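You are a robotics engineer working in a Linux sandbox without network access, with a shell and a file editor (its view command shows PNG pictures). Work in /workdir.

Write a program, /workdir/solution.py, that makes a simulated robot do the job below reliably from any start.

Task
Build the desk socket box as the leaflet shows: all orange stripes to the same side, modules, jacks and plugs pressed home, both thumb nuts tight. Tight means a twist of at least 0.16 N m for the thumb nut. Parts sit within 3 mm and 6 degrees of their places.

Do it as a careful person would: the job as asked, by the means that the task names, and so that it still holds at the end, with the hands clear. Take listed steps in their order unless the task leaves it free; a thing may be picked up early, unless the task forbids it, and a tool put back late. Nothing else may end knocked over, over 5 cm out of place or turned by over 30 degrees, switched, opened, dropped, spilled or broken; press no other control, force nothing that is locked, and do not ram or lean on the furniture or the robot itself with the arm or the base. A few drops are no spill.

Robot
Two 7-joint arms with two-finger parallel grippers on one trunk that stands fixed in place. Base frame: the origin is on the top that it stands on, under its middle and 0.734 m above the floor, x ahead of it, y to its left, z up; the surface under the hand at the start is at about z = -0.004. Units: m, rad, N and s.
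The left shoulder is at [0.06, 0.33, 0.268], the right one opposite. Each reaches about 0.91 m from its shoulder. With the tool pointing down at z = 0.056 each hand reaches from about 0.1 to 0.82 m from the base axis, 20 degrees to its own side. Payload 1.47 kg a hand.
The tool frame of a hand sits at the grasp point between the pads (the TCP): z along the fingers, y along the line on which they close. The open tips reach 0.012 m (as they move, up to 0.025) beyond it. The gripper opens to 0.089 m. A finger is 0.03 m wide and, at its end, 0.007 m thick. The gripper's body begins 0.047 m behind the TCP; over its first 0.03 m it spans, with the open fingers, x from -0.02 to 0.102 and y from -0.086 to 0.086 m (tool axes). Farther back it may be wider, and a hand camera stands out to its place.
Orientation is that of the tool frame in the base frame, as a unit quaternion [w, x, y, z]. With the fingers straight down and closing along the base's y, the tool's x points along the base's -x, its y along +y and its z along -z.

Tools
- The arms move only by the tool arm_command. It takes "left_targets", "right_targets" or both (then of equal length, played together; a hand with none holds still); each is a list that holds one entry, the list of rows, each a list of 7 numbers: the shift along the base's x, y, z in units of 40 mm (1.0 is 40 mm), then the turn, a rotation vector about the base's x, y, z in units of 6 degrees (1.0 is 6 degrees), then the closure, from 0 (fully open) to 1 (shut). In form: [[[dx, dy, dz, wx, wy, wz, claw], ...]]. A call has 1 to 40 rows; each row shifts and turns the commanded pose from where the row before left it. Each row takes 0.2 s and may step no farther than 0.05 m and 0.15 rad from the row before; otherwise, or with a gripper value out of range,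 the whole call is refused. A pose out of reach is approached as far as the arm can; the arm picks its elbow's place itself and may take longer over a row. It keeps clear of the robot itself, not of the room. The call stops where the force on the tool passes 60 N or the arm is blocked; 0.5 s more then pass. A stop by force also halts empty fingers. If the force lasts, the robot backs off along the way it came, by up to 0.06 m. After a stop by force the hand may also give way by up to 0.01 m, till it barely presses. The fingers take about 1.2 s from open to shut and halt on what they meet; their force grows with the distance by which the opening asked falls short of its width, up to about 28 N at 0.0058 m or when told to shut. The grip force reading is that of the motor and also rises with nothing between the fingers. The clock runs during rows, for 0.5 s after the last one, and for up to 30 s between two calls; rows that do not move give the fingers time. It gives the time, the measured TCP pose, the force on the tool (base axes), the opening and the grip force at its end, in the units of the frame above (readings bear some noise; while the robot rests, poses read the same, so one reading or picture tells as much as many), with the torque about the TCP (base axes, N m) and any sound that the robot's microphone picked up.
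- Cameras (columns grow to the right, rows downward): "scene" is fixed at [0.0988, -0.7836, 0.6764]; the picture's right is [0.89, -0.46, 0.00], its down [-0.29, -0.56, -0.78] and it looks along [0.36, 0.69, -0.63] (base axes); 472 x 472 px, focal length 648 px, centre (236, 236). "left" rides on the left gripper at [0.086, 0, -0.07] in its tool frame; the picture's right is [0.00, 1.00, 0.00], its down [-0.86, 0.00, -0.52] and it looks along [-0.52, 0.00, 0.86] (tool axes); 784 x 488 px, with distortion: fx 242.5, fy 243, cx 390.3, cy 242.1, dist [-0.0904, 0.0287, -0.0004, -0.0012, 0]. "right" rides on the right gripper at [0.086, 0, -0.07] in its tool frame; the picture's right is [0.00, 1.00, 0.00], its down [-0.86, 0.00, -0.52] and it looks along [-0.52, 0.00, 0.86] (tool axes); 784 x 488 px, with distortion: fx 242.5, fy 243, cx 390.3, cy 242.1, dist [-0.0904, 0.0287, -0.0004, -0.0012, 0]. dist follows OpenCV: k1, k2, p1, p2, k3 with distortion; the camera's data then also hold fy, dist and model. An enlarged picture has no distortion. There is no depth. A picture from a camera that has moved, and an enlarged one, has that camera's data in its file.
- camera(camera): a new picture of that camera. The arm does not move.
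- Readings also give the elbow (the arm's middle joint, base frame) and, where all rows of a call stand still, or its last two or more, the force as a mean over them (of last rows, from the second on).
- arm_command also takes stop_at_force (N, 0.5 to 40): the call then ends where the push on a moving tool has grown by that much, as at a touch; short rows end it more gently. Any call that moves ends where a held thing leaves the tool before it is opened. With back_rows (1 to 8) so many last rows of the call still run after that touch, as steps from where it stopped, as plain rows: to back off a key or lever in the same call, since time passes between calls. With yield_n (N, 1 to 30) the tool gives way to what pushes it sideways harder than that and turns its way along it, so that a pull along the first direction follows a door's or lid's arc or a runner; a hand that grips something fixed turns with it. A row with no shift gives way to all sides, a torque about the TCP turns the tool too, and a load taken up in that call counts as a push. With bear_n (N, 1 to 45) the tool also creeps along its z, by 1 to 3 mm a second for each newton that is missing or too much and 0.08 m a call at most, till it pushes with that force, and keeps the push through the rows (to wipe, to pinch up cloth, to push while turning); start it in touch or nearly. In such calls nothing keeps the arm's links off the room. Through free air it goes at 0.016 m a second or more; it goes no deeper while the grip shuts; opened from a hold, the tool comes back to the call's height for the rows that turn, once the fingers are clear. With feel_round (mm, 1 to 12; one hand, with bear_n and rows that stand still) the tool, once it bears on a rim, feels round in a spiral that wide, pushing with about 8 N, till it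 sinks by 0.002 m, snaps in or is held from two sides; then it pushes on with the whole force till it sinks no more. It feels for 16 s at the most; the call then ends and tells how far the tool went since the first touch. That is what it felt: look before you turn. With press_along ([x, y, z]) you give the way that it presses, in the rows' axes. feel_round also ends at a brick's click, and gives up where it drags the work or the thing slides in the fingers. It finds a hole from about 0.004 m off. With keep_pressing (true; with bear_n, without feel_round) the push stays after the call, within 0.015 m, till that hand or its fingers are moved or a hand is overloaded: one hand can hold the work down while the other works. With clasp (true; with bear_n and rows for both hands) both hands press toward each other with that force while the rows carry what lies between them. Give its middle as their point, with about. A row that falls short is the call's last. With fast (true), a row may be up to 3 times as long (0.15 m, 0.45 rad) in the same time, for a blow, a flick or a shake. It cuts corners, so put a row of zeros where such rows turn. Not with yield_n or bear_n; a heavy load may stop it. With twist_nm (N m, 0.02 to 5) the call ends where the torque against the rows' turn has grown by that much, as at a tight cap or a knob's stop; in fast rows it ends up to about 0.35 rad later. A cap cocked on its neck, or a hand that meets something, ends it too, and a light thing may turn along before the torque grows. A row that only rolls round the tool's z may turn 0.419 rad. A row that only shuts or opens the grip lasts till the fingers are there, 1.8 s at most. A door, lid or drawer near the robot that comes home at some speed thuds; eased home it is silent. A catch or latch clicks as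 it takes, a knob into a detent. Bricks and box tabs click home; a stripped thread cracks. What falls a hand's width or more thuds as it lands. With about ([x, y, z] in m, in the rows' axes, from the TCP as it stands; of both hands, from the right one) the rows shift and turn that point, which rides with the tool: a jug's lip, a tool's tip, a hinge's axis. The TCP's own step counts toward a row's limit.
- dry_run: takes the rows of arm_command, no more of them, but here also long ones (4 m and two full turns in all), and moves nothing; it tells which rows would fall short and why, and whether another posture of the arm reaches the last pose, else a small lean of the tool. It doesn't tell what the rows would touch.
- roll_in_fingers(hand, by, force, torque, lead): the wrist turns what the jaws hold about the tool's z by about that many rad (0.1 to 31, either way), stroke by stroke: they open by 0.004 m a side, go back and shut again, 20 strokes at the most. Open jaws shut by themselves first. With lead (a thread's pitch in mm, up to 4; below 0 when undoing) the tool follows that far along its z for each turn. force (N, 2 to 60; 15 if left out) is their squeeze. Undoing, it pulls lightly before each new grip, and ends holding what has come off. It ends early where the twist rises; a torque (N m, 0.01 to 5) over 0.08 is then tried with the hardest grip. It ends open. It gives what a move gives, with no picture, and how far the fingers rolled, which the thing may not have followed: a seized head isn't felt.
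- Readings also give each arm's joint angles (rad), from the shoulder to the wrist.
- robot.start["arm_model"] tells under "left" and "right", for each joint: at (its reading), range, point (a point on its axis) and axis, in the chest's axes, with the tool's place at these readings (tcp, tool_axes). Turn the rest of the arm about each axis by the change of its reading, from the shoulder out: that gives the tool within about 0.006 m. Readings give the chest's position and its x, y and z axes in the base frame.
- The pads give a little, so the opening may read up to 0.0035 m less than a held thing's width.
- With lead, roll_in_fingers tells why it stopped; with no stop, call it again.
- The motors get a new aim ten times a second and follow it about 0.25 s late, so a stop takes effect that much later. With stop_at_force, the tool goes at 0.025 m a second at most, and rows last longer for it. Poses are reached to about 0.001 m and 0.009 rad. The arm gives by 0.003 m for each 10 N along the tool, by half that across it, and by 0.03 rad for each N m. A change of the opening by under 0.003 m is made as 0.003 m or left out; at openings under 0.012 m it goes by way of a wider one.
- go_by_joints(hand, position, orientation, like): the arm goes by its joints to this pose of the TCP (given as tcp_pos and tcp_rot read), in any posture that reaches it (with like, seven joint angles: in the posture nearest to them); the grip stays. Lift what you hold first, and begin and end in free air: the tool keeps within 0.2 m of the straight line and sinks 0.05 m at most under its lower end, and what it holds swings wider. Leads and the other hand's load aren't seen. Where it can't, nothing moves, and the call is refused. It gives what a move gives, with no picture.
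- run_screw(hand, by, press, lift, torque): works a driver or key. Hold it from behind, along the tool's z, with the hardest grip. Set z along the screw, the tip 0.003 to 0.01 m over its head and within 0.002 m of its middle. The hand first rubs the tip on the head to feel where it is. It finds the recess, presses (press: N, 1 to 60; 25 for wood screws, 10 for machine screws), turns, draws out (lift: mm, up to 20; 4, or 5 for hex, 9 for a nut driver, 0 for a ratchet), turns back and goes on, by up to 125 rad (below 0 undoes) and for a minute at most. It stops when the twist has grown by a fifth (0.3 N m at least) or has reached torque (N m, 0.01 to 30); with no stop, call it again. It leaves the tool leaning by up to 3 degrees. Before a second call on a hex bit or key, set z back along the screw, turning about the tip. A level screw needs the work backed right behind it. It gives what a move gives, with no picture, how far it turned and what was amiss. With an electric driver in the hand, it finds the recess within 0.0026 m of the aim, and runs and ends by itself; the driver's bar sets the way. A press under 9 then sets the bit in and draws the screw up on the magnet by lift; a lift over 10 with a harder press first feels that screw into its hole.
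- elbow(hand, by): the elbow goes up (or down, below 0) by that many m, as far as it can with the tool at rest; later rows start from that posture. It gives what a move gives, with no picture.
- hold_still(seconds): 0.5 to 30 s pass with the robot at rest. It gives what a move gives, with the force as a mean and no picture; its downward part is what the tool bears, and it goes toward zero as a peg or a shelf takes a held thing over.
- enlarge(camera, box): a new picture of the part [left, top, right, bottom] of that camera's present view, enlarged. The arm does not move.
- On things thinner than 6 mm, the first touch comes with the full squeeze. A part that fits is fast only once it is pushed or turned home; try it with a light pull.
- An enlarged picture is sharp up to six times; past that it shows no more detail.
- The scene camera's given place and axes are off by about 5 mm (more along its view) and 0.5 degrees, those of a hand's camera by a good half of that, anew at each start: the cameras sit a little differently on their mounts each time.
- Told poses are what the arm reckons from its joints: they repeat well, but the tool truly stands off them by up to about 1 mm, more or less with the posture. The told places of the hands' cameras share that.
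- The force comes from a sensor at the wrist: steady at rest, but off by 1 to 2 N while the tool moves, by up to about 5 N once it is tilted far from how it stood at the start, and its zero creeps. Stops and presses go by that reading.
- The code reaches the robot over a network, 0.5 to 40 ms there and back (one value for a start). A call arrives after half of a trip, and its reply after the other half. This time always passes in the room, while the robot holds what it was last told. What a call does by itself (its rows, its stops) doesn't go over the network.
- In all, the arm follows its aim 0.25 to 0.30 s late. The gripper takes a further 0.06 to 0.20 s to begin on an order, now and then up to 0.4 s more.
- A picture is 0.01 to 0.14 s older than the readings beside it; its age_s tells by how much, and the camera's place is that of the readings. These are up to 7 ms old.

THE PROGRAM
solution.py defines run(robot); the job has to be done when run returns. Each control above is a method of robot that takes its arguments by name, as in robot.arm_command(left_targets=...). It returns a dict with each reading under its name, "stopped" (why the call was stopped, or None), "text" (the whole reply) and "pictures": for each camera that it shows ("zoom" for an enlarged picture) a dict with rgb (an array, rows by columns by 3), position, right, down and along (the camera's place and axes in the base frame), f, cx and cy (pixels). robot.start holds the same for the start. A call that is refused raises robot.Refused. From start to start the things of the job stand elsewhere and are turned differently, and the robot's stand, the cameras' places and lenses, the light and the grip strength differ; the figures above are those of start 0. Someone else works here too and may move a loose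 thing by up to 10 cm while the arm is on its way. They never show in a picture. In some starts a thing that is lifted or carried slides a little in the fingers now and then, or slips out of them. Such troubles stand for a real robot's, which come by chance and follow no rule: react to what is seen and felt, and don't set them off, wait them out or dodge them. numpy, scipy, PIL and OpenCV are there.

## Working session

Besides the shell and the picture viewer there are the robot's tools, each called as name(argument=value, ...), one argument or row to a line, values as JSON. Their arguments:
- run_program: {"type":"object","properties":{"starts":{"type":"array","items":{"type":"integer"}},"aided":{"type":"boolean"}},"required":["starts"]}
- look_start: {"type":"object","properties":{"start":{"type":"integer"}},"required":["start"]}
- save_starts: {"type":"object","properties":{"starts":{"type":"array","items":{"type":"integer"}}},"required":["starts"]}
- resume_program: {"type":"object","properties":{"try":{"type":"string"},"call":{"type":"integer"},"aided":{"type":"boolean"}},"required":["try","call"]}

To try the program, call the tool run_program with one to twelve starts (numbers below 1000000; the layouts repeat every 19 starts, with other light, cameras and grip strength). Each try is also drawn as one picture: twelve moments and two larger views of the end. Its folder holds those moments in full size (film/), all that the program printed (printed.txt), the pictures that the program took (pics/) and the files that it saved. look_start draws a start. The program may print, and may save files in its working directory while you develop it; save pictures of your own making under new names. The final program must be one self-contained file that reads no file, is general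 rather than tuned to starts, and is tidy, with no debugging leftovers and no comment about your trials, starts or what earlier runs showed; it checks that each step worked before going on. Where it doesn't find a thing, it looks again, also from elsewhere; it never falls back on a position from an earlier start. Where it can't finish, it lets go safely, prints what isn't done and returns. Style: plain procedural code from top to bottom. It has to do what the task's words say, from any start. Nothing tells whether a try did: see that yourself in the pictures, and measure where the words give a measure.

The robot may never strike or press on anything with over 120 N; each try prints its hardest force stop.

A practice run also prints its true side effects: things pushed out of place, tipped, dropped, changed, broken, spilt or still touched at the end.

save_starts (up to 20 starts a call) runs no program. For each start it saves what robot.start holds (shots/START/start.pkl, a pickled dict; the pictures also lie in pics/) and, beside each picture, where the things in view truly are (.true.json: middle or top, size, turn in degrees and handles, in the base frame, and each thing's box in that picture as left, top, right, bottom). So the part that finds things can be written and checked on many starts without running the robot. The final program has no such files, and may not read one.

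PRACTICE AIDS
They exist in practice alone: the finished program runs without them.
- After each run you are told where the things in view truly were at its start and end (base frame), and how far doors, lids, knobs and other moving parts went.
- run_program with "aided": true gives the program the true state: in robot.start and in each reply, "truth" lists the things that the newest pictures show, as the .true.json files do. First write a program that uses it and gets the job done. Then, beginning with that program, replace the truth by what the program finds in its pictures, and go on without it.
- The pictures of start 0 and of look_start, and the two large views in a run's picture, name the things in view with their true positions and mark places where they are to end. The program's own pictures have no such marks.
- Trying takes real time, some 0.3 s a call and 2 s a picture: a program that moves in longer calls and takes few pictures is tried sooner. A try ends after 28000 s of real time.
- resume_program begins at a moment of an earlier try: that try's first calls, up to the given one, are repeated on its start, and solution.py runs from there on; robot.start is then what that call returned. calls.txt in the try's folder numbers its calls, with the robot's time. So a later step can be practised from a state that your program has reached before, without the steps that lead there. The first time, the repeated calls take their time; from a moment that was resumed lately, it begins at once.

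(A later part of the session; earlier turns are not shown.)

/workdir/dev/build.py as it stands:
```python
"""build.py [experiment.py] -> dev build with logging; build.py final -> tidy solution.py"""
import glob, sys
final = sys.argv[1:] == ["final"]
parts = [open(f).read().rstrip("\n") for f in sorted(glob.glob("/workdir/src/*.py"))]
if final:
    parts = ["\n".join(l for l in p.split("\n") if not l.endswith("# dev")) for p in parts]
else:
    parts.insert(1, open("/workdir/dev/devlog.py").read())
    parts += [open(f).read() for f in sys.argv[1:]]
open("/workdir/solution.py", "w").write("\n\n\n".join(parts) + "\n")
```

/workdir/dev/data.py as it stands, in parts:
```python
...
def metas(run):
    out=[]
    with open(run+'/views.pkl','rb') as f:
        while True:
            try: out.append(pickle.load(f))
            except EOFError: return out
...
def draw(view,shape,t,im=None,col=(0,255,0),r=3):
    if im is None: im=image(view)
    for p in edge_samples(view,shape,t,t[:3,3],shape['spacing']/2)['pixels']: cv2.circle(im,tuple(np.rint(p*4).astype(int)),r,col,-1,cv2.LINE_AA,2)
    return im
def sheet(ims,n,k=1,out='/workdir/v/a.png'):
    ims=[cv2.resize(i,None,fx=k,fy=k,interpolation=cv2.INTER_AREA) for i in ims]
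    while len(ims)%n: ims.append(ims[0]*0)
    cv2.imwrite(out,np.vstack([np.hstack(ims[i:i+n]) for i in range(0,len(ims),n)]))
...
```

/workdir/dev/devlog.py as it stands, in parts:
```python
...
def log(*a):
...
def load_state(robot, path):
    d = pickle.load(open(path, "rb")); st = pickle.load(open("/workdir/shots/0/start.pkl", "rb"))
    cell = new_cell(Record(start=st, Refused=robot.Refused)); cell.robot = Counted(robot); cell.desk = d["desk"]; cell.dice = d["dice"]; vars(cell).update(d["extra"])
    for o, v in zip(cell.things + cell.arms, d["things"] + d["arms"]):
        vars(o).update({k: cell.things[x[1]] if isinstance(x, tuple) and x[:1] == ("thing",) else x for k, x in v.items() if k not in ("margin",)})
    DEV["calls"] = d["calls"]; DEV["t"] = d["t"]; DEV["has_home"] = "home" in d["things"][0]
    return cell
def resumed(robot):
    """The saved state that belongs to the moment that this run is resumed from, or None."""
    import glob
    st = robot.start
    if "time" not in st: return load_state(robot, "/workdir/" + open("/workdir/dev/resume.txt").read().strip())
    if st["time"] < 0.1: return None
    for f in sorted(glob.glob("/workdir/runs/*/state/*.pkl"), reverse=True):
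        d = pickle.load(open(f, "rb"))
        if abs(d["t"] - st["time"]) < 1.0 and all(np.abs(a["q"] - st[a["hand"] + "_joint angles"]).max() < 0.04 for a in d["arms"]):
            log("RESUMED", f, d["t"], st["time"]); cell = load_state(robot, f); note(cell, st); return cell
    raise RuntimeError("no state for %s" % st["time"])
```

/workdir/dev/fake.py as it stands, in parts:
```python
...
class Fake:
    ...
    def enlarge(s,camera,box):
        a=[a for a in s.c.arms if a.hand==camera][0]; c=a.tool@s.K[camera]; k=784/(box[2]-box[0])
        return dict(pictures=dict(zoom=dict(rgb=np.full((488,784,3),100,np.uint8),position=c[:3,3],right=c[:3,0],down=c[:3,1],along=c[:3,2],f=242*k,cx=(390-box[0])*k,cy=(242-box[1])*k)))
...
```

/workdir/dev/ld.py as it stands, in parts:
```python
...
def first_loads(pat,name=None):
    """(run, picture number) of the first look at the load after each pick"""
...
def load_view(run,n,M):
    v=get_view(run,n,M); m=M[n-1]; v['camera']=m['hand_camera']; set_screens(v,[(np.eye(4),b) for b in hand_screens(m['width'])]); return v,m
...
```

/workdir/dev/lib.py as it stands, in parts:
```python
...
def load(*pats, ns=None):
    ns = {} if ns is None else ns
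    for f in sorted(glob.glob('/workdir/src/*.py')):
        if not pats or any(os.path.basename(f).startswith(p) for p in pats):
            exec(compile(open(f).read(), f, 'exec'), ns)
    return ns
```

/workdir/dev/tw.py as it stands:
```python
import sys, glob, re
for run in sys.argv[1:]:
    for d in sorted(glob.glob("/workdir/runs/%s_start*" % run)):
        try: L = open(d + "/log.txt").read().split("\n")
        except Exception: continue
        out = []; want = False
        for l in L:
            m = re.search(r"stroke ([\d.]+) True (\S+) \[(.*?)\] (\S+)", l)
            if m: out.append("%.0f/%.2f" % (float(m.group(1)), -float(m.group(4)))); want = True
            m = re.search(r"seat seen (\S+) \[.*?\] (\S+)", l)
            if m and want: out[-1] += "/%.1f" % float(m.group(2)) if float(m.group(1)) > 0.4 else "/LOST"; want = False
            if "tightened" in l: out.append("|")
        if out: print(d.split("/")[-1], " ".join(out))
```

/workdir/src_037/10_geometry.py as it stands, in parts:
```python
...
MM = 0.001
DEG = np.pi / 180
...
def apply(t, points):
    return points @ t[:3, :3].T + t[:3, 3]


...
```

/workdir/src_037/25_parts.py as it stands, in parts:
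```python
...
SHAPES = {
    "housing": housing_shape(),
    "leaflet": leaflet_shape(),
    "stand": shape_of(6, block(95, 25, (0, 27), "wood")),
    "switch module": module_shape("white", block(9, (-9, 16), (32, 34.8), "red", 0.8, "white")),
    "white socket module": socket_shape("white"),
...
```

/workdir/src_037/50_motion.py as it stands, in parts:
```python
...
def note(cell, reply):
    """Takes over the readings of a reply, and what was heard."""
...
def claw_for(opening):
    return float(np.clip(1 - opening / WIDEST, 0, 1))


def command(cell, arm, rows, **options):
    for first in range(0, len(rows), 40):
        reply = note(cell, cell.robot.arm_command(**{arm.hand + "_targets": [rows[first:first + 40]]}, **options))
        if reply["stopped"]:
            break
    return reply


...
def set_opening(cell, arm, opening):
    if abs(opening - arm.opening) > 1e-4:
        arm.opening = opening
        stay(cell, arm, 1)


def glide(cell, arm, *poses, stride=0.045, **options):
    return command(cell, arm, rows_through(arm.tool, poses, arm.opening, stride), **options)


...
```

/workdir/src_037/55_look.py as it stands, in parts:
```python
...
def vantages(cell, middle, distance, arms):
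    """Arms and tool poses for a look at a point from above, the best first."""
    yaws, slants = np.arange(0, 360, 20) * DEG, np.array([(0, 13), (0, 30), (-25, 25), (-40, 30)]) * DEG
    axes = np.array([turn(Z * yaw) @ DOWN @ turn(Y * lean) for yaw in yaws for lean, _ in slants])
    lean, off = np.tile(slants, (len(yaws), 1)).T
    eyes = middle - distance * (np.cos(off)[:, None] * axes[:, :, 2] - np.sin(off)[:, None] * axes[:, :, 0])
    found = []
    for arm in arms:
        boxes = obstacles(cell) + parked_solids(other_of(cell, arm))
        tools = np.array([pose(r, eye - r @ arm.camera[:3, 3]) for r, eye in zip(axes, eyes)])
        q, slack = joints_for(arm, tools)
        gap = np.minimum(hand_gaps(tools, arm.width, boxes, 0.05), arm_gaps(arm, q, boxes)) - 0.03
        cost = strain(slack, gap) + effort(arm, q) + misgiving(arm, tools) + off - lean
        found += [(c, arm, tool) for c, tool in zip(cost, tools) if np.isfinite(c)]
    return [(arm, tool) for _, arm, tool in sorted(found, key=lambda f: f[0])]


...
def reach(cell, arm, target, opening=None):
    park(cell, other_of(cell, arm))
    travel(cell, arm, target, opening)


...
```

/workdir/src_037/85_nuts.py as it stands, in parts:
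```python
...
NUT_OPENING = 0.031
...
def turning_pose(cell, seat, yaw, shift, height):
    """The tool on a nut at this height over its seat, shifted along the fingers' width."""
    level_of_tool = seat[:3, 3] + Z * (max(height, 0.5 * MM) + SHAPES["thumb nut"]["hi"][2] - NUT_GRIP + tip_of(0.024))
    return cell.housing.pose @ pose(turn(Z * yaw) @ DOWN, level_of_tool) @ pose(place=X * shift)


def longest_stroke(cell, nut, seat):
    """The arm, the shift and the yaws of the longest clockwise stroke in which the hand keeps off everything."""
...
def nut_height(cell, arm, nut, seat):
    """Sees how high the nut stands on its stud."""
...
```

```bash
cd /workdir && python3 - <<'EOF'
import json,glob
f=glob.glob('/workdir/shots/0/pics/*true.json')[0]
d=json.load(open(f)); d=d if isinstance(d,list) else d.get('things',d)
print(str(d)[:600])
EOF
cat > dev/e_tq.py <<'EOF'
def true_turns(cell, arm):
    r = cell.robot.enlarge(camera=arm.hand, box=[200, 130, 580, 370])
    out = {}
    for t in r.get("truth") or []:
        c = np.array(t["centre"])
        if t["name"] == "thumb nut" and np.linalg.norm(c[:2] - arm.tool[:2, 3]) < 0.03: out["nut"] = [v for k, v in t.items() if "turn" in k or "yaw" in k]
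        if t["name"] == "socket housing": out["housing"] = [v for k, v in t.items() if "turn" in k or "yaw" in k]
    return out

def yaw_of(arm): return round(float(np.arctan2(arm.tool[1, 0], arm.tool[0, 0]) / DEG), 1)

def roll(cell, arm, degrees, per=7.5, **options):
    n = int(np.ceil(abs(degrees) / per))
    return command(cell, arm, [[0, 0, 0, 0, 0, degrees / n / 6, claw_for(arm.opening)]] * n, **options)

def run(robot):
    cell = resumed(robot)
    try:
        nut = [p for p in cell.parts if p.name == "thumb nut" and p.seated][0]; seat = nut.seat
        arm, shift, yaws = longest_stroke(cell, nut, seat)
        mid = yaws[len(yaws) // 2]
        reach(cell, arm, turning_pose(cell, seat, mid, shift, 0.02), NUT_OPENING)
        def grip():
            set_opening(cell, arm, NUT_OPENING)
            nut_height(cell, arm, nut, seat)
            glide(cell, arm, turning_pose(cell, seat, mid, shift, 0), stride=4 * MM)
            log("X open", yaw_of(arm), arm.moment[2], true_turns(cell, arm))
            set_opening(cell, arm, 0)
            log("X shut", yaw_of(arm), arm.moment[2], arm.width / MM, true_turns(cell, arm))
        grip()
        for _ in range(16):
            roll(cell, arm, 3); log("X back", yaw_of(arm), arm.moment[2], arm.width / MM, true_turns(cell, arm))
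        grip()
        for _ in range(30):
            roll(cell, arm, -3); log("X forward", yaw_of(arm), arm.moment[2], arm.width / MM, true_turns(cell, arm))
        grip()
        roll(cell, arm, 60); log("X undone", yaw_of(arm), arm.moment[2], true_turns(cell, arm))
        for per, twist in ((7.5, 0.14), (7.5, 0.28), (7.5, 0.28), (7.5, 0.28), (2, 0.28), (2, 0.28)):
            grip()
            r = roll(cell, arm, -75, per, twist_nm=twist); log("X stroke", per, twist, yaw_of(arm), arm.moment[2], arm.width / MM, true_turns(cell, arm))
        grip()
    except Exception: log(traceback.format_exc())
EOF
python3 dev/build.py dev/e_tq.py
```

```text
[{'name': 'socket housing', 'centre': [0.222, -0.149, 0.023], 'size': [0.372, 0.076, 0.054], 'yaw': -180.0, 'tilt': 0, 'foot_top_z': [-0.004, 0.05], 'box': [10, 261, 236, 376]}, {'name': 'end cap', 'centre': [0.263, -0.271, 0.016], 'size': [0.035, 0.066, 0.04], 'yaw': -37.0, 'tilt': 0, 'foot_top_z': [-0.004, 0.036], 'box': [144, 341, 184, 404]}, {'name': 'end cap', 'centre': [0.339, -0.355, 0.016], 'size': [0.035, 0.066, 0.04], 'yaw': -75.0, 'tilt': 0, 'foot_top_z': [-0.004, 0.036], 'box': [219, 365, 277, 430]}, {'name': 'switch module', 'centre': [0.415, 0.382, 0.014], 'size': [0.045, 0.045, 
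```

resume_program(
  try="037_start75",
  call=639,
  aided=true,
)

```text
start 75: the program crashed; ended at 1083 s after 0 calls; force stops 0; side effects: none; picture: runs/038_start75/film.png
truly, at the start (base frame, m): socket housing middle [0.357, -0.16, 0.022], turned -87.0 degrees; end cap middle [0.265, -0.466, 0.015], turned -25.0 degrees; end cap middle [0.258, -0.242, 0.015], turned -68.0 degrees; switch module middle [0.344, 0.243, 0.012], turned 17.0 degrees; socket module middle [0.478, -0.104, 0.011], turned 58.0 degrees; socket module middle [0.301, 0.157, 0.011], turned -76.0 degrees; charging module middle [0.243, 0.242, 0.011], turned 165.0 degrees; data module middle [0.436, 0.407, 0.011], turned 58.0 degrees; phone module middle [0.138, 0.078, 0.011], turned -168.0 degrees; network jack middle [0.462, 0.1, 0.003], turned 110.0 degrees; network jack middle [0.48, 0.214, 0.003], turned 87.0 degrees; network jack middle [0.466, -0.002, 0.003], turned 171.0 degrees; network jack middle [0.225, -0.107, 0.003], turned -150.0 degrees; tablet charger middle [0.662, -0.398, 0.008], turned -133.0 degrees; power adaptor middle [0.452, -0.16, 0.01], turned 22.0 degrees; stick light middle [0.501, -0.466, 0.033], turned -83.0 degrees
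truly, at the end (base frame, m): socket housing middle [0.356, -0.164, 0.022], turned -87.0 degrees; end cap middle [0.364, -0.33, 0.021], turned -86.0 degrees; end cap middle [0.347, 0.003, 0.021], turned 95.0 degrees; switch module middle [0.35, -0.044, 0.034], turned -87.0 degrees; socket module middle [0.352, -0.092, 0.033], turned -87.0 degrees; socket module middle [0.354, -0.14, 0.033], turned -87.0 degrees; charging module middle [0.357, -0.188, 0.033], turned -87.0 degrees; data module middle [0.359, -0.236, 0.033], turned -87.0 degrees; phone module middle [0.362, -0.283, 0.033], turned -87.0 degrees; network jack middle [0.361, -0.225, 0.046], turned 93.0 degrees; network jack middle [0.362, -0.246, 0.046], turned 93.0 degrees; network jack middle [0.363, -0.273, 0.046], turned -87.0 degrees; network jack middle [0.364, -0.294, 0.046], turned 93.0 degrees; tablet charger middle [0.662, -0.398, 0.008], turned -133.0 degrees; power adaptor middle [0.452, -0.16, 0.01], turned 22.0 degrees; stick light middle [0.501, -0.466, 0.033], turned -83.0 degrees
Traceback (most recent call last):
  File "solution.py", line 2364, in run
    cell = resumed(robot)
  File "solution.py", line 77, in resumed
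    raise RuntimeError("no state for %s" % st["time"])
RuntimeError: no state for 1082.8
```

```bash
cd /workdir && python3 - <<'EOF'
s=open('dev/devlog.py').read()
s=s.replace('''abs(d["t"] - st["time"]) < 1.0 and all(np.abs(a["q"] - st[a["hand"] + "_joint angles"]).max() < 0.04 for a in d["arms"])''','''abs(d["t"] - st["time"]) < 8.0 and all(np.abs(a["q"] - st[a["hand"] + "_joint angles"])[:6].max() < 0.05 for a in d["arms"])''')
open('dev/devlog.py','w').write(s)
EOF
grep STATE runs/037_start75/log.txt | grep nut; python3 dev/build.py dev/e_tq.py; ls runs | tail -3
```

```text
 921.6 STATE placed thumb nut call 582
1082.5 STATE done thumb nut call 639
1120.4 STATE placed thumb nut call 660
1361.2 STATE done thumb nut call 829
037_start76
037_start79
038_start75
```

resume_program(
  try="037_start75",
  call=639,
  aided=true,
)

```text
start 75: the program crashed; ended at 1083 s after 0 calls; force stops 0; side effects: none; picture: runs/039_start75/film.png
truly, at the start (base frame, m): socket housing middle [0.357, -0.16, 0.022], turned -87.0 degrees; end cap middle [0.265, -0.466, 0.015], turned -25.0 degrees; end cap middle [0.258, -0.242, 0.015], turned -68.0 degrees; switch module middle [0.344, 0.243, 0.012], turned 17.0 degrees; socket module middle [0.478, -0.104, 0.011], turned 58.0 degrees; socket module middle [0.301, 0.157, 0.011], turned -76.0 degrees; charging module middle [0.243, 0.242, 0.011], turned 165.0 degrees; data module middle [0.436, 0.407, 0.011], turned 58.0 degrees; phone module middle [0.138, 0.078, 0.011], turned -168.0 degrees; network jack middle [0.462, 0.1, 0.003], turned 110.0 degrees; network jack middle [0.48, 0.214, 0.003], turned 87.0 degrees; network jack middle [0.466, -0.002, 0.003], turned 171.0 degrees; network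 jack middle [0.225, -0.107, 0.003], turned -150.0 degrees; tablet charger middle [0.662, -0.398, 0.008], turned -133.0 degrees; power adaptor middle [0.452, -0.16, 0.01], turned 22.0 degrees; stick light middle [0.501, -0.466, 0.033], turned -83.0 degrees
truly, at the end (base frame, m): socket housing middle [0.356, -0.164, 0.022], turned -87.0 degrees; end cap middle [0.364, -0.33, 0.021], turned -86.0 degrees; end cap middle [0.347, 0.003, 0.021], turned 95.0 degrees; switch module middle [0.35, -0.044, 0.034], turned -87.0 degrees; socket module middle [0.352, -0.092, 0.033], turned -87.0 degrees; socket module middle [0.354, -0.14, 0.033], turned -87.0 degrees; charging module middle [0.357, -0.188, 0.033], turned -87.0 degrees; data module middle [0.359, -0.236, 0.033], turned -87.0 degrees; phone module middle [0.362, -0.283, 0.033], turned -87.0 degrees; network jack middle [0.361, -0.225, 0.046], turned 93.0 degrees; network jack middle [0.362, -0.246, 0.046], turned 93.0 degrees; network jack middle [0.363, -0.273, 0.046], turned -87.0 degrees; network jack middle [0.364, -0.294, 0.046], turned 93.0 degrees; tablet charger middle [0.662, -0.398, 0.008], turned -133.0 degrees; power adaptor middle [0.452, -0.16, 0.01], turned 22.0 degrees; stick light middle [0.501, -0.466, 0.033], turned -83.0 degrees
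Traceback (most recent call last):
  File "solution.py", line 2364, in run
    cell = resumed(robot)
  File "solution.py", line 77, in resumed
    raise RuntimeError("no state for %s" % st["time"])
RuntimeError: no state for 1082.8
```

```bash
cd /workdir && python3 - <<'EOF'
s=open('dev/devlog.py').read()
i=s.index('    for f in sorted(glob.glob("/workdir/runs/*/state/*.pkl")')
s=s[:i]+'''    found = []
    for f in sorted(glob.glob("/workdir/runs/*/state/*.pkl"), reverse=True)[:2500]:
        d = pickle.load(open(f, "rb"))
        if abs(d["t"] - st["time"]) < 8.0: found.append((max(np.abs(a["q"] - st[a["hand"] + "_joint angles"]).max() for a in d["arms"]) + 0.02 * abs(d["t"] - st["time"]), f))
    off, f = min(found)
    log("RESUMED", f, off, st["time"]); cell = load_state(robot, f); note(cell, st); return cell
'''
open('dev/devlog.py','w').write(s)
EOF
python3 dev/build.py dev/e_tq.py
```

```text
(no output)
```

resume_program(
  try="037_start75",
  call=639,
  aided=true,
)

```text
start 75: the program ran to its end; ended at 1192 s after 170 calls; force stops 0; side effects: box nut is still touched; picture: runs/040_start75/film.png
truly, at the start (base frame, m): socket housing middle [0.357, -0.16, 0.022], turned -87.0 degrees; end cap middle [0.265, -0.466, 0.015], turned -25.0 degrees; end cap middle [0.258, -0.242, 0.015], turned -68.0 degrees; switch module middle [0.344, 0.243, 0.012], turned 17.0 degrees; socket module middle [0.478, -0.104, 0.011], turned 58.0 degrees; socket module middle [0.301, 0.157, 0.011], turned -76.0 degrees; charging module middle [0.243, 0.242, 0.011], turned 165.0 degrees; data module middle [0.436, 0.407, 0.011], turned 58.0 degrees; phone module middle [0.138, 0.078, 0.011], turned -168.0 degrees; network jack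 middle [0.462, 0.1, 0.003], turned 110.0 degrees; network jack middle [0.48, 0.214, 0.003], turned 87.0 degrees; network jack middle [0.466, -0.002, 0.003], turned 171.0 degrees; network jack middle [0.225, -0.107, 0.003], turned -150.0 degrees; tablet charger middle [0.662, -0.398, 0.008], turned -133.0 degrees; power adaptor middle [0.452, -0.16, 0.01], turned 22.0 degrees; stick light middle [0.501, -0.466, 0.033], turned -83.0 degrees
truly, at the end (base frame, m): socket housing middle [0.356, -0.164, 0.022], turned -87.0 degrees; end cap middle [0.364, -0.33, 0.021], turned -86.0 degrees; end cap middle [0.347, 0.003, 0.021], turned 95.0 degrees; switch module middle [0.35, -0.044, 0.034], turned -87.0 degrees; socket module middle [0.352, -0.092, 0.033], turned -87.0 degrees; socket module middle [0.354, -0.14, 0.033], turned -87.0 degrees; charging module middle [0.357, -0.188, 0.033], turned -87.0 degrees; data module middle [0.359, -0.236, 0.033], turned -87.0 degrees; phone module middle [0.362, -0.284, 0.033], turned -87.0 degrees; network jack middle [0.361, -0.225, 0.046], turned 93.0 degrees; network jack middle [0.362, -0.246, 0.046], turned 93.0 degrees; network jack middle [0.363, -0.273, 0.046], turned -87.0 degrees; network jack middle [0.364, -0.294, 0.046], turned 93.0 degrees; tablet charger middle [0.662, -0.398, 0.008], turned -133.0 degrees; power adaptor middle [0.452, -0.16, 0.01], turned 22.0 degrees; stick light middle [0.501, -0.466, 0.033], turned -83.0 degrees
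```

```bash
cd /workdir && grep -E "RESUMED| X |nut seen|Error|>>|File" runs/040_start75/log.txt | sed -E 's/ +/ /g' | cut -c1-130
```

```text
 0.0 RESUMED /workdir/runs/037_start75/state/0639.pkl 0.095 1082.8
1093.0 nut seen 0.8656 [ 0.137 -0.054 0.006] 9.4638
1094.9 X open -27.3 0.01 {'housing': [-87.0]}
1096.3 X shut -27.3 -0.06 24.1 {'housing': [-87.0]}
1097.2 X back -24.8 -0.25 24.1 {'housing': [-87.0]}
1098.0 X back -21.7 -0.22 24.1 {'housing': [-87.0]}
1098.9 X back -18.8 -0.16 24.1 {'housing': [-87.0]}
1099.7 X back -15.7 -0.12 24.1 {'housing': [-87.0]}
1100.5 X back -12.4 -0.04 24.1 {'housing': [-87.0]}
1101.3 X back -9.4 -0.02 24.1 {'housing': [-87.0]}
1102.2 X back -6.2 -0.02 24.1 {'housing': [-87.0]}
1103.0 X back -3.4 -0.01 24.1 {'housing': [-87.0]}
1103.8 X back -0.3 -0.01 24.1 {'housing': [-87.0]}
1104.6 X back 2.4 0.0 24.1 {'housing': [-87.0]}
1105.4 X back 5.5 0.03 24.1 {'housing': [-87.0]}
1106.2 X back 8.5 0.0 24.1 {'housing': [-87.0]}
1107.0 X back 11.5 0.01 24.1 {'housing': [-87.0]}
1107.8 X back 14.5 0.0 24.1 {'housing': [-87.0]}
1108.7 X back 17.8 0.01 24.1 {'housing': [-87.0]}
1109.5 X back 20.6 0.0 24.1 {'housing': [-87.0]}
1110.5 nut seen 0.8526 [0.066 0.07 0.061] 0.2848
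1116.0 X open -27.2 0.01 {'housing': [-87.0]}
1117.4 X shut -27.2 0.01 24.8 {'housing': [-87.0]}
1118.2 X forward -30.0 0.03 24.8 {'housing': [-87.0]}
1119.0 X forward -33.0 0.02 24.8 {'housing': [-87.0]}
1119.8 X forward -36.3 0.01 24.8 {'housing': [-87.0]}
1120.6 X forward -39.4 0.03 24.8 {'housing': [-87.0]}
1121.4 X forward -42.1 0.02 24.8 {'housing': [-87.0]}
1122.4 X forward -45.4 0.02 24.8 {'housing': [-87.0]}
1123.2 X forward -48.1 0.02 24.8 {'housing': [-87.0]}
1124.0 X forward -51.2 0.0 24.8 {'housing': [-87.0]}
1124.8 X forward -54.3 0.04 24.8 {'housing': [-87.0]}
1125.6 X forward -57.2 -0.01 24.8 {'housing': [-87.0]}
1126.4 X forward -60.1 0.08 24.8 {'housing': [-87.0]}
1127.2 X forward -62.9 0.06 24.8 {'housing': [-87.0]}
1128.1 X forward -65.8 0.19 24.8 {'housing': [-87.0]}
1128.9 X forward -68.9 0.26 24.8 {'housing': [-87.0]}
1129.7 X forward -71.8 0.27 24.8 {'housing': [-87.0]}
1130.5 X forward -74.8 0.21 24.8 {'housing': [-87.0]}
1131.3 X forward -77.7 0.18 24.8 {'housing': [-87.0]}
1132.2 X forward -80.8 0.14 24.8 {'housing': [-87.0]}
1133.0 X forward -84.1 0.13 24.8 {'housing': [-87.0]}
1133.8 X forward -87.2 0.1 24.8 {'housing': [-87.0]}
1134.6 X forward -90.3 0.06 24.5 {'housing': [-87.0]}
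1135.4 X forward -93.4 -0.06 24.1 {'housing': [-87.0]}
1136.2 X forward -96.0 0.09 24.1 {'housing': [-87.0]}
1137.0 X forward -98.8 0.25 24.1 {'housing': [-87.0]}
1137.9 X forward -101.6 0.3 24.1 {'housing': [-87.0]}
1138.7 X forward -104.5 0.35 24.1 {'housing': [-87.0]}
1139.5 X forward -107.5 0.31 24.5 {'housing': [-87.0]}
1140.3 X forward -110.6 0.29 24.8 {'housing': [-87.0]}
1141.1 X forward -113.8 0.23 24.8 {'housing': [-87.0]}
1141.9 X forward -117.0 0.22 24.8 {'housing': [-87.0]}
1143.5 nut seen 0.8364 [ 0.065 -0.135 -0.011] 14.393
1146.5 X open -27.4 0.02 {'housing': [-87.0]}
1147.9 X shut -27.4 0.03 24.1 {'housing': [-87.0]}
1150.1 X undone 32.5 0.02 {'housing': [-87.0]}
1151.3 nut seen 0.8495 [-0.225 0.128 0.109] 12.6123
1157.0 X open -27.4 0.01 {'housing': [-87.0]}
1158.4 X shut -27.3 0.0 24.8 {'housing': [-87.0]}
1161.1 >> stopped in row 9 (left hand): the torque grew by the amount asked; the commanded pose is now the measured one
1161.1 X stroke 7.5 0.14 -89.7 0.01 23.5 {'housing': [-87.0]}
1162.1 nut seen 0.9284 [ 0.213 -0.138 -0.004] 24.4252
1164.5 X open -27.0 0.01 {'housing': [-87.0]}
1165.7 X shut -27.0 -0.04 24.8 {'housing': [-87.0]}
1168.2 >> stopped in row 8 (left hand): the torque grew by the amount asked; the commanded pose is now the measured one
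1168.2 X stroke 7.5 0.28 -69.6 0.04 24.1 {'housing': [-87.0]}
1169.4 nut seen 0.9216 [ 0.192 -0.058 -0.056] 12.6097
1171.4 X open -27.3 0.01 {'housing': [-87.0]}
1172.6 X shut -27.4 0.02 24.1 {'housing': [-87.0]}
1173.6 >> stopped in row 3 (left hand): the torque grew by the amount asked; the commanded pose is now the measured one
1173.6 X stroke 7.5 0.28 -32.5 0.02 24.1 {'housing': [-87.0]}
1174.6 nut seen 0.8702 [0.18 0.016 0.018] 12.7417
1175.6 X open -27.1 0.0 {'housing': [-87.0]}
1177.1 X shut -27.2 -0.04 24.1 {'housing': [-87.0]}
1178.1 >> stopped in row 3 (left hand): the torque grew by the amount asked; the commanded pose is now the measured one
1178.1 X stroke 7.5 0.28 -32.5 -0.02 24.1 {'housing': [-87.0]}
1179.6 nut seen 0.8904 [ 0.196 -0.031 0.019] 12.9513
1180.6 X open -27.1 0.01 {'housing': [-87.0]}
1182.1 X shut -27.2 -0.03 24.1 {'housing': [-87.0]}
1183.5 >> stopped in row 4 (left hand): the torque grew by the amount asked; the commanded pose is now the measured one
1183.5 X stroke 2 0.28 -32.3 -0.03 24.1 {'housing': [-87.0]}
1184.5 nut seen 0.9162 [ 0.178 -0.042 -0.024] 12.9171
1185.5 X open -27.3 0.01 {'housing': [-87.0]}
1186.9 X shut -27.3 -0.07 24.1 {'housing': [-87.0]}
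1188.5 >> stopped in row 4 (left hand): the torque grew by the amount asked; the commanded pose is now the measured one
1188.5 X stroke 2 0.28 -32.6 -0.03 24.1 {'housing': [-87.0]}
1189.8 nut seen 0.8955 [ 0.176 -0.044 -0.022] 12.703
1190.8 X open -27.2 0.01 {'housing': [-87.0]}
1192.0 X shut -27.2 0.02 24.1 {'housing': [-87.0]}
```

```bash
cd /workdir
for d in runs/03[47]_start*; do echo "== $(basename $d)"; awk '/===== stick light/{f=1} f' $d/log.txt | grep -E "load stick|SLID|inserted|felt|heard|SETBACK" | sed -E 's/ +/ /g; s/([0-9]\.[0-9])[0-9]*/\1/3g; s/load stick light//; s/\] \[[^]]*\] or/] or/; s/>> heard://; s/\| stopped.*//' | cut -d' ' -f2- | cut -c1-75 | sed -E 's/^(inserted|felt) (\[[^]]*\]).*/\1\2/' | head -9 | tr '\n' ';'; echo; done
```

```text
== 034_start40
 0.5116 [-0.0 -0.0 -0.1] or 0.6 [ 1.3 0.0 -2.4] 2.4;SLID; 0.7723 [ 0.0 -0.0 0.0] or 0.7 [ 1.0 0.0 -0.4] -3.8;inserted[ 0.574 0.2 10.4];felt[ 0.983 -0.0 5.6]; snap;
== 034_start45
SETBACK the stick light needs another grasp; 0.4859 [-0.1 -0.2 -0.0] or 0.7 [-2.5 -0.0 4.8] 3.5;SLID; 0.6274 [0.1 0.0 0.0] or 0.6 [-1.0 -0.0 0.1] 10.8;inserted[0.232 0.5 9.3];felt[0.417 0.9 4.1]; snap;
== 034_start47

== 034_start49
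 0.5366 [-0.0 0.0 -0.0] or 0.6 [-0.2 0.0 -0.2] -1.3; 0.6609 [0.0 0.0 0.0] or 0.8 [-1.1 0.0 0.8] -1.4;inserted[ 0.543 -0.3 10.6];felt[-2.011 0.4 4.4]; snap;
== 034_start50
 0.6766 [ 0.0 -0.0 -0.0] or 0.8 [ 1.8 -0.0 -2.3 ] -0.8; 0.6181 [0.0 0.0 0.0] or 0.7 [ 1.2 0.0 -2.6 ] 1.1;inserted[-1.278 -0.0 3.2]; snap;
== 034_start51
 0.4091 [ 0.1 -0.0 0.0] or 0.8 [ 2.7 0.0 -2.0] -1.8;SLID; 0.7731 [ 0.0 -0. 0.0] or 0.7 [-0.5 0.0 0.9] -0.2;inserted[-0.7 0.3 3.9]; snap;
== 034_start52
 0.5846 [-0.0 -0.0 -0.1] or 0.7 [ 2.1 -0.0 -2.5] -3.2; 0.4612 [ 0.0 -0.0 -0. ] or 0.8 [ 2.5 0.1 -2.8] -2.6;SLID; 0.8026 [-0.0 0.0 0.0] or 0.8 [-0.0 -0.0 0.2] -0.5;inserted[-0.472 0.5 10.9 ];felt[0.378 0.4 6.0 ]; snap;
== 034_start54
 0.5505 [ 0.0 -0.0 -0.0] or 0.8 [-0.0 0.0 -1.1] -0.8;SLID; 0.646 [0.0 0.0 0.0] or 0.8 [-0.3 0.0 1.9] 3.7;SLID; 0.713 [-0.0 -0.0 -0.0] or 0.7 [ 1.7 0.0 -1.6] -4.5;inserted[ 1.265 -0.3 6.5]; snap;
== 034_start57

== 034_start58
 0.4454 [-0.0 0.0 -0.0] or 0.7 [ 2.9 0.0 -4.9] -0.5;SLID; 0.5874 [ 0.1 -0.0 0.1] or 0.8 [-0.8 0.1 1.6] -1.0;SLID; 0.843 [-0.0 0.0 0.0] or 0.8 [-0.5 -0.0 0.6] 0.2;inserted[ 0.243 -0.2 11.4];>> the right tool went since the first touch: [-0.0006, -0.0, -0.0] | heard;felt[ 0.893 -0.0 1.6];
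== 034_start60

== 034_start62
 0.468 [-0.1 0.0 -0.0] or 0.6 [-4.0 0.0 3.4] 0.3;SLID; 0.6119 [ 0.0 -0.0 0.0] or 0.7 [ 1.2 0.0 -0.9] -2.4;inserted[ 0.319 -0.1 8.8];>> the right tool went since the first touch: [-0.0005, -0.0, -0.0] | heard;felt[ 0.783 -0.0 -0.3];
== 037_start63
 0.7343 [-0.0 0.0 -0.1] or 0.8 [ 0.9 -0.0 -1.9] 1.4; 0.6424 [ 0.0 -0.0 0.0] or 0.6 [-0.2 0.0 0.0] 2.4;inserted[-0.071 0.4 8.2 ];felt[-0.029 0.1 4.5]; snap;
== 037_start64
 0.4686 [ 0.0 -0.2 0.1] or 0.7 [-4.4 -0.0 4.0] 0.9;SLID; 0.6474 [0.0 0.0 0.0] or 0.7 [-0.3 0.1 0.7 ] -0.7;inserted[-1.74 0.3 4.4]; snap;
== 037_start65
 0.5544 [ 0.0 -0.0 0.0] or 0.6 [-4.8 0.0 3.8] -2.2; 0.3845 [0.0 0.0 0.0] or 0.8 [-2.5 0.1 2.6] -3.6;SLID; 0.826 [-0.0 -0.0 0.0] or 0.8 [-0.3 -0.0 0.3] 0.2;inserted[-0.19 0.3 11.6];>> the right tool went since the first touch: [0.0003, -0.0, -0.0] | heard:;felt[1.18 0.2 2.0];
== 037_start66
 0.4498 [ 0.0 -0.1 0.1] or 0.8 [-2.3 -0.0 2.2] -1.0;SLID; 0.4692 [0.0 0.0 0.0] or 0.7 [ 1.4 0.1 -0.2] -2.8;SLID; 0.6012 [-0.0 -0.0 -0.0] or 0.6 [-3.0 -0.0 1.8 ] 7.1;inserted[0.503 0.1 6.2];>> head pan, tilt: [-0.216, 1.1] | heard: snap;
== 037_start67
 0.3664 [-0.0 -0.1 -0.0] or 0.8 [-3.4 -0.0 2.8 ] -2.0;SLID; 0.8149 [0.0 0.0 0.0] or 0.7 [0.0 0.0 0.0] -0.3;inserted[ 0.209 0.5 10.9];felt[0.598 0.4 5.3]; snap;
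== 037_start68
 0.7802 [-0.0 -0.0 -0.0] or 0.8 [ 0.1 -0.0 -0.4] -0.0; 0.8398 [ 0.0 -0.0 0.0 ] or 0.8 [ 0.2 -0.0 -0.2] -0.3;inserted[-0.882 0.0 9.7];felt[-1.377 0.3 3.6]; snap;
== 037_start71
 0.5457 [-0.0 0.2 0.0] or 0.7 [-2.5 0.0 6.0] 1.8;SLID; 0.7634 [0.0 0.0 0.0] or 0.7 [ 0.1 -0.0 0.0] 0.5;inserted[-0.512 0.2 11.0 ];felt[2.036 3.5 5.9]; snap;
== 037_start73
 0.6759 [0.2 0.1 0.1 ] or 0.7 [-3.7 -0.0 5.5 ] 2.5; 0.6516 [0.1 0.0 0.1] or 0.7 [-2.9 -0.1 4.2 ] 2.0;inserted[ 0.582 0.5 15.5];felt[ 2.542 -0.2 9.6 ];felt[1.598 2.0 9.3]; 0.6878 [-0.0 0.0 0.0] or 0.7 [ 1.8 0.0 -2.9] 0.7;inserted[ 0.588 0.2 15.1];felt[ 3.422 -0.0 9.9];felt[2.983 2.4 9.1];
== 037_start74
 0.433 [ 0.1 -0.0 0.0] or 0.8 [-0.7 0.0 3.8] -2.5;SLID; 0.6588 [ 0.0 -0.0 0.0] or 0.7 [-2.5 -0.2 1.7] 5.9;inserted[-0.972 0.0 8.0];felt[0.656 0.3 7.5 ]; pop; 0.6234 [0.0 0.0 0.0] or 0.6 [ 0.1 0.0 -0.1 ] 0.3; snap ;inserted[-0.577 0.4 7.3];
== 037_start75
 0.676 [0.0 0.0 0.0] or 0.6 [-0.4 0.0 0.2] 3.7; 0.5416 [ 0.1 -0.0 0.1] or 0.6 [ 0.5 0.0 -0.2] -0.7;inserted[-0.726 0.2 4.1]; snap;
== 037_start76
 0.5012 [0.0 0.2 0.0] or 0.7 [0.7 0.2 1.1] 0.9;SLID; 0.6045 [0.0 0.0 0.0] or 0.6 [-3.1 -0.2 4.2] 1.1;inserted[-0.279 -0.2 15.5];felt[ 4.296 -0.2 8.9 ];felt[ 7.073 -0.5 7.5]; 0.5651 [ 0.0 -0.0 0.0] or 0.6 [-1.6 0.0 -0.1 ] -4.1;inserted[-0.193 -0.5 14.2];felt[ 1.162 -2.3 12.7];
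== 037_start79
 0.7959 [ 0.1 0.0 -0.0] or 0.8 [ 0.8 0.0 -0.7] -0.3; 0.4759 [ 0.0 -0.0 0.0 ] or 0.6 [ 1.4 -0.0 -0.4 ] -0.3; snap;inserted[-0.733 -0.1 1.4];
```

```bash
cd /workdir && cat src/25_parts.py | sed -n 60,128p; grep -n "light" src/*.py | cut -c1-200 | grep -v "^src/25"
```

```text
                    marking((0, -28.5), (145.1, 2.5), DECK, "orange", "steel", weight=1.5), *bays, *studs)


def leaflet_shape():
    rules = [edge((x, 0, 12), (x, 0, 265), -Y, X, np.zeros(3), 0, True, 0.5) for x in (-101, 0, 101)]
    return shape_of(20, block(211, (0, 3), (1, 302), "print"), dict(edges=rules))


SHAPES = {
    "housing": housing_shape(),
    "leaflet": leaflet_shape(),
    "stand": shape_of(6, block(95, 25, (0, 27), "wood")),
    "switch module": module_shape("white", block(9, (-9, 16), (32, 34.8), "red", 0.8, "white")),
    "white socket module": socket_shape("white"),
    "red socket module": socket_shape("red"),
    "charging module": module_shape("black", opening((0, 8), (6.25, 2.55), 32, 1, "hole", "black"), opening((0, -4), (4.3, 1.55), 32, 1, "hole", "black")),
    "data module": outlet_shape("grey"),
    "phone module": outlet_shape("blue"),
    **{paint + " jack": jack_shape(paint) for paint in ("yellow", "green", "purple", "red")},
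    "end cap": cap_shape(),
    "thumb nut": nut_shape(),
    "charger": plug_shape("white", 18, 13, 61, 0.1, (4.3, 1.55), "hole"),
    "adaptor": plug_shape("black", 20, 15, 69, 0.4, (4.8, 2), "white"),
    "stick light": light_shape(),
}


def kind(paints, lies, grip, turns, entry, proud, guided):
    """How a part shows and usually lies, the box to hold it by, in how many turns it is the same,
    and how far above its seat it enters, is best let go, and may be let go."""
    return Record(paints=paints, lies=lies, grip=grip, turns=turns, entry=entry * MM, proud=proud * MM, guided=guided * MM, grasps=None)


MODULES = {"switch module": "white", "white socket module": "white", "red socket module": "red",
           "charging module": "black", "data module": "black", "phone module": "blue"}
JACKS = ("yellow jack", "green jack", "purple jack", "red jack")
KINDS = {
    **{name: kind((paint, "orange", "black"), Z, 1, 1, 24, 6, 15) for name, paint in MODULES.items()},
    **{name: kind(name.split()[:1], X, 1, 2, 15, 6, 10) for name in JACKS},
    "end cap": kind(("black",), Z, 0, 1, 49, -1, 1.5),
    "thumb nut": kind(("yellow",), Z, 0, 12, 9, 5.5, 7.7),
    "charger": kind(("white",), Y, 0, 2, 19, 8, 13),
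    "adaptor": kind(("black",), Y, 0, 2, 19, 8, 13),
    "stick light": kind(("green",), Y, 0, 2, 10, 0, 7),
}


def in_bay(bay, x, y, z):
    """A place on a seated module, in the housing's frame."""
    return pose(place=np.array([(bay - 2.5) * PITCH + x, y, DECK - 24 + z]) * MM)


def on_stud(end, z):
    return pose(turn(Z * np.pi * (end < 0)).round(), np.array([end * STUD, 0, z]) * MM)


# the leaflet's steps: what goes where, in the frame of the housing, whose stripe is at -y like those of the modules
STEPS = [
    [(name, in_bay(bay, 0, 0, 0)) for bay, name in enumerate(MODULES)],
    [(name, in_bay(4 + i // 2, 21 * (i % 2) - 10.5, 2, 17)) for i, name in enumerate(JACKS)],
    [("end cap", on_stud(end, FLOOR)) for end in (-1, 1)],
    [("thumb nut", on_stud(end, FLOOR + 40)) for end in (-1, 1)],
    [("charger", in_bay(1, 0, 2, 13)), ("adaptor", in_bay(2, 0, 2, 13)), ("stick light", in_bay(3, 0, 8, 22))],
]


def new_thing(name, margin):
    return Record(name=name, shape=SHAPES[name], kind=KINDS.get(name), pose=None, rating=0.0, margin=margin, seated=False, home=False, seat=None,
                  last_seen=None, setbacks=0)
src/30_fit.py:112:    light = cv2.blur(rgb.mean(2), (7, 1))[:, 1:-1, None] + 15
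src/30_fit.py:113:    slope = (rgb[:, :-2] - rgb[:, 2:]) / light
src/60_find.py:36:    hue, tint, light = cv2.split(cv2.cvtColor(view["levels"][0] / 255, cv2.COLOR_RGB2HSV))
src/60_find.py:37:    light = light * 255 / np.median(small.max(2)[plain] if plain.sum() > 300 else small.max(2))
src/60_find.py:40:    like["hole"] = ramp(light, 0.85, 0.55)
src/60_find.py:41:    like["black"] = like["hole"] * ramp(tint * light, 0.25, 0.15)
src/60_find.py:42:    like["white"] = dull * ramp(light, 0.95, 1.35)
src/60_find.py:43:    like["grey"] = dull * ramp(light, 0.35, 0.6) * ramp(light, 1.7, 1.35)
src/60_find.py:44:    like["print"] = ramp(cv2.dilate(cv2.morphologyEx(light, cv2.MORPH_BLACKHAT, np.ones((9, 9))) / (light + 0.5), np.ones((45, 45))), 0.06, 0.14)
src/60_find.py:55:    """How much of each bit of surface the camera sees; faces in the light count most."""
src/60_find.py:287:        if part.name == "stick light" and not guesses and cell.stand.pose is not None:
src/60_find.py:320:    if any(part.name == "stick light" and part.pose is None and part is not view["arm"].held for part in cell.parts):
src/80_handle.py:206:    if arm.held.name == "stick light":  # it is too slim to stand under a finger tip
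src/85_nuts.py:47:    """Sets the held nut on its stud and turns it under a light push; tells whether it then stands a pull."""
src/87_room.py:8:    """Sets the finger tips lightly on a part that they can't get round, and draws it toward the open."""
```

```bash
cd /workdir && grep -n "def light_shape" -A8 src/25_parts.py; grep -n "def settled" -A14 src/60_find.py; sed -n 275,335p src/60_find.py; sed -n 1,200p dev/data.py | grep -n "def " ; cat dev/ld.py
```

```text
50:def light_shape():
51-    """The stick light, whose rounded sides make it look slimmer than it is."""
52-    body = dict(block(10, 5, (12, 46), "green"), edges=block(10.1, 4.5, (11.6, 46), "green", 0.7)["edges"])
53-    return shape_of(2, body, block(7.3, 3.5, (45, 48), "pin", 0.8, "green"), block(6, 2.25, (0, 12), "pin"))
54-
55-
56-def housing_shape():
57-    bays = [opening(((i - 2.5) * PITCH, 0), 20.85, DECK, 1.45, "steel", "steel", weight=0.7) for i in range(6)]
58-    studs = [block((x - 3, x + 3), 3, (FLOOR, 54), "steel", 3, "grey", 0.4) for x in (-STUD, STUD)]
170:def settled(cell, shape, t):
171-    """Pose t, laid squarely on the desk if it nearly lies so."""
172-    down = max((t[:3, :3] @ rest[2, :3] for rest in shape["rests"]), key=lambda up: up[2])
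173-    laid = nudged(t, np.r_[0, 0, 0, np.cross(down, Z)], apply(t, shape["middle"]))
174-    gap = bottom_of(shape, laid) - cell.desk
175-    return shifted(laid, -Z * gap) if down[2] > np.cos(5 * DEG) and abs(gap) < 5 * MM else t
176-
177-
178-def odds(name, t):
179-    """How far a rating counts; less where the part wouldn't lie on its usual face."""
180-    return 1 if abs(t[2, :3] @ KINDS[name].lies) > 0.9 and t[2, 2] > -0.9 else 0.85
181-
182-
183-def spun(shape, t, quarters):
184-    """Pose t, turned by quarter turns about the shape's most upright axis."""

def find_parts(cell, view):
    """Checks the loose parts that should be in the view, and puts a name to whatever else lies there."""
    for part in cell.parts:
        if part.pose is None and part.seat is not None and part is not view["arm"].held:
            find_in_seat(cell, view, part)
        if part.pose is None and part.setbacks and part is not view["arm"].held:
            find_on_top(cell, view, part)
    loose, seen = [part for part in cell.parts if not part.seated and part is not view["arm"].held], []
    doubtful = []
    for part in loose:
        guesses = [settled(cell, part.shape, part.pose)] if part.pose is not None else []
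        if part.name == "stick light" and not guesses and cell.stand.pose is not None:
            guesses = [cell.stand.pose @ pose(place=(x, 0, 0.015)) for x in (-0.07, 0.07)]
        for guess in guesses:
            screen_off(cell, view, part)
            if in_sight(view, part.shape, guess)[0] > 0.7:
                rating, t = rated_fit(view, part.shape, guess, (5 * MM, 5 * MM, 0, 0, 0, 8 * DEG), 0.4 * (len(guesses) == 1))
                log("  check", part.name, rating)  # dev
                if rating > SURE:
                    part.pose, part.rating = t, rating
                    seen.append(part)
                elif len(guesses) == 1:
                    doubtful += [(part, guess)] * bool(rating > 0.6 * SURE)
                    lose(part)
    for paint in ("blue", "white", "red", "green", "purple", "yellow", "orange", "black"):
        screen_off(cell, view)
        for pixel in spots_of(cell, view, open_desk(cell, view), paint):
            screen_off(cell, view)
            waiting = [part for part in loose if paint in KINDS[part.name].paints and part not in seen]
            if waiting and unscreened(view, onto_level(view, pixel[None], cell.desk + 3 * MM))[0]:
                rating, name, t = identify(cell, view, pixel, paint)
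                log("  blob", paint, pixel, name, rating)  # dev
                part = min((part for part in waiting if part.name == name), key=lambda part: part.rating, default=None)
                if part and rating > np.clip(part.rating, SURE, 0.7):
                    part.pose, part.rating = t, rating
                    seen.append(part)
    for part, guess in doubtful:
        if part.pose is None and sunk(part.shape, guess, solids(cell, cell.stand)) < 0.1:
            part.pose = guess


def take_in(cell, view):
    """Learns what it can from a picture of the desk."""
    judge_paints(cell, view)
    if any(part.name == "stick light" and part.pose is None and part is not view["arm"].held for part in cell.parts):
        cell.stand.rating = min(cell.stand.rating, SURE)
    for thing in (cell.housing, cell.stand):
        if thing.rating < 0.6:
            find_long(cell, view, thing)
            if thing is cell.housing and thing.pose is not None:
                cell.desk = thing.pose[2, 3]
    if cell.housing.rating == 1:
        find_parts(cell, view)


def find_leaflet(cell):
    """Looks ahead from well back, where the leaflet can't be in the way, till two pictures agree on its place."""
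    leaflet, found = new_thing("leaflet", 0), []
    for y in (-0.05, 0.1, -0.2, 0.2, -0.3, 0.0):
        arm = go_and_look(cell, np.array([0.52, found[-1][1, 3] if leaflet.rating else y, 0.05]), 0.48)
4:def log(*a): pass
5:def metas(run):
11:def get_view(run,n,M=None):
14:def image(v,gain=None):
16:def draw(view,shape,t,im=None,col=(0,255,0),r=3):
20:def sheet(ims,n,k=1,out='/workdir/v/a.png'):
24:def offline_cell(start):
28:def attach(c,v):
32:def state(path):
38:def state_at(run,t):
exec(open('/workdir/dev/data.py').read())
import re
def first_loads(pat,name=None):
    """(run, picture number) of the first look at the load after each pick"""
    for run in sorted(glob.glob('runs/%s*'%pat)):
        g=None
        for l in open(run+'/log.txt'):
            if ' gripped ' in l: g=l
            elif ' picture ' in l and g:
                if name is None or name in g: yield run,int(l.split()[2])
                g=None
def load_view(run,n,M):
    v=get_view(run,n,M); m=M[n-1]; v['camera']=m['hand_camera']; set_screens(v,[(np.eye(4),b) for b in hand_screens(m['width'])]); return v,m
def judge(v,shape,in_hand):
    middle=apply(in_hand,shape['middle']); span = np.array([4 * MM, 0.8 * MM, 4 * MM, 1.5 * DEG, 6 * DEG, 1.5 * DEG])
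    t, share = fit_pose(v, shape, in_hand, 0.3 * span, (0.15 * MM, 0.1 * MM, 0.15 * MM, 0.2 * DEG, 0.2 * DEG, 0.1 * DEG))
    slides = [np.array([x * MM, 0, z * MM, 0, angle * DEG, 0]) for x, z in ((0, 0), (0, 7), (-6, 3), (6, 3)) for angle in (-11, 0, 11)]
    slid, better = max((fit_pose(v, shape, nudged(in_hand, slide, middle), span, 0.4 * span) for slide in slides), key=lambda fit: fit[1] - 3 * off_by(fit[0], t))
    return t,share,slid,better,(apply(slid,shape['middle'])-middle)/MM,turn_between(in_hand,slid)[1]/DEG
if __name__=='__main__':
    MM_={}; out={}
    for run,n in first_loads(sys.argv[1],sys.argv[2] if len(sys.argv)>2 else None):
        M=MM_.setdefault(run,None) or metas(run); MM_[run]=M; v,m=load_view(run,n,M)
        if not m['held']: continue
        t,share,slid,better,d,a=judge(v,SHAPES[m['held']],m['in_hand'])
        out.setdefault(m['held'].split()[-1],[]).append('%s%.0f/%.0f(%.1f,%.1f,%.0f)'%('*%s:%d:'%(run[-2:],n)*bool(better>share+.15+3*off_by(slid,t)),share*100,better*100,d[0],d[2],a))
    for k,o in out.items(): print(k,len(o),' '.join(x for x in o if len(sys.argv)>2 or x[0]=='*'))
```

```bash
cd /workdir && cat > dev/lt.py <<'EOF'
exec(open('/workdir/dev/ld.py').read().split("if __name__")[0])
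T={66:[0.403,-0.433,0.031],79:[0.347,-0.208,0.033],76:[0.43,-0.43,0.035],63:[0.394,-0.423,0.032],64:[0.322,-0.494,0.031],65:[0.493,-0.488,0.036],67:[0.439,-0.569,0.034],68:[0.439,-0.534,0.037],71:[0.405,-0.523,0.032],73:[0.493,-0.405,0.038],74:[0.315,-0.302,0.03],75:[0.501,-0.466,0.033]}
ims=[]
for run,n in first_loads('037','stick light'):
    M=metas(run); m=M[n-2]; th=dict(m['things']); p=th['stick light']; s=int(run[-2:])
    ins=[l for l in open(run+'/log.txt') if 'inspect stick light' in l][0]
    print(s,n,'before inspect',((apply(p,Z*0.024)-T[s])/MM).round(1),'foot-desk %.1f stand-desk %.1f'%((p[2,3]-m['desk'])/MM,(th['stand'][2,3]-m['desk'])/MM),re.sub(' +',' ',ins[ins.index('['):].strip()))
    v,m=load_view(run,n,M); ims.append(draw(v,SHAPES['stick light'],m['in_hand'],r=2))
sheet(ims[:12],4,0.6)
EOF
python3 dev/lt.py
```

```text
63 152 before inspect [-0.4 -1.7 -2.5] foot-desk 11.9 stand-desk -2.8 [-0.076 1.409 1.343] [-0.104 0.207 -0.109]
64 169 before inspect [-0.6 -2.6 -2.5] foot-desk 11.7 stand-desk -3.5 [1.503 7.401 6.29 ] [ 2.466 -0.739 0.785]
65 194 before inspect [-0.9  0.4 -1.7] foot-desk 12.2 stand-desk -3.3 [-0.236 4.123 5.217] [ 1.957 -0.057 1.721]
66 177 before inspect [ 0.  -0.9 -0.3] foot-desk 14.2 stand-desk -1.8 [0.691 4.17 4.357] [ 0.262 -0.005 0.901]
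67 186 before inspect [-0.6 -1.2  0.3] foot-desk 15.0 stand-desk -0.6 [-0.179 -2.986 3.132] [-0.103 0.135 0.086]
68 151 before inspect [-0.4 -1.9 -2.9] foot-desk 12.5 stand-desk -2.2 [-0.763 1.369 2.283] [-0.401 0.315 0.122]
71 180 before inspect [ 0.3  0.2 -1.1] foot-desk 13.8 stand-desk -2.3 [ 0.216 -3.269 7.826] [2.638 0.662 1.437]
73 161 before inspect [-0.1  0.3 -1.3] foot-desk 13.7 stand-desk -2.5 [ 0.682 -3.386 6.476] [3.075 0.884 1.119]
73 176 before inspect [-59.1 333.7 -14.3] foot-desk -0.1 stand-desk -3.3 [ 0.682 -3.386 6.476] [3.075 0.884 1.119]
74 161 before inspect [-0.2  0.1 -0.6] foot-desk 13.6 stand-desk -2.3 [-0.447 -1.549 8.741] [ 2.484 -0.562 0.63 ]
75 172 before inspect [ 0.2 -0.4 -0.3] foot-desk 14.1 stand-desk -1.7 [-0.342 -0.005 0.685] [-0.673 0.651 -2.075]
76 183 before inspect [ 0.2  0.2 -1.1] foot-desk 13.4 stand-desk -3.0 [-0.722 -3.014 7.369] [3.093 0.001 1.61 ]
79 241 before inspect [-0.5  1.5 -1.8] foot-desk 12.6 stand-desk -2.9 [-0.141 -0.192 0.558] [ 0.559 -0.052 -0.064]
```

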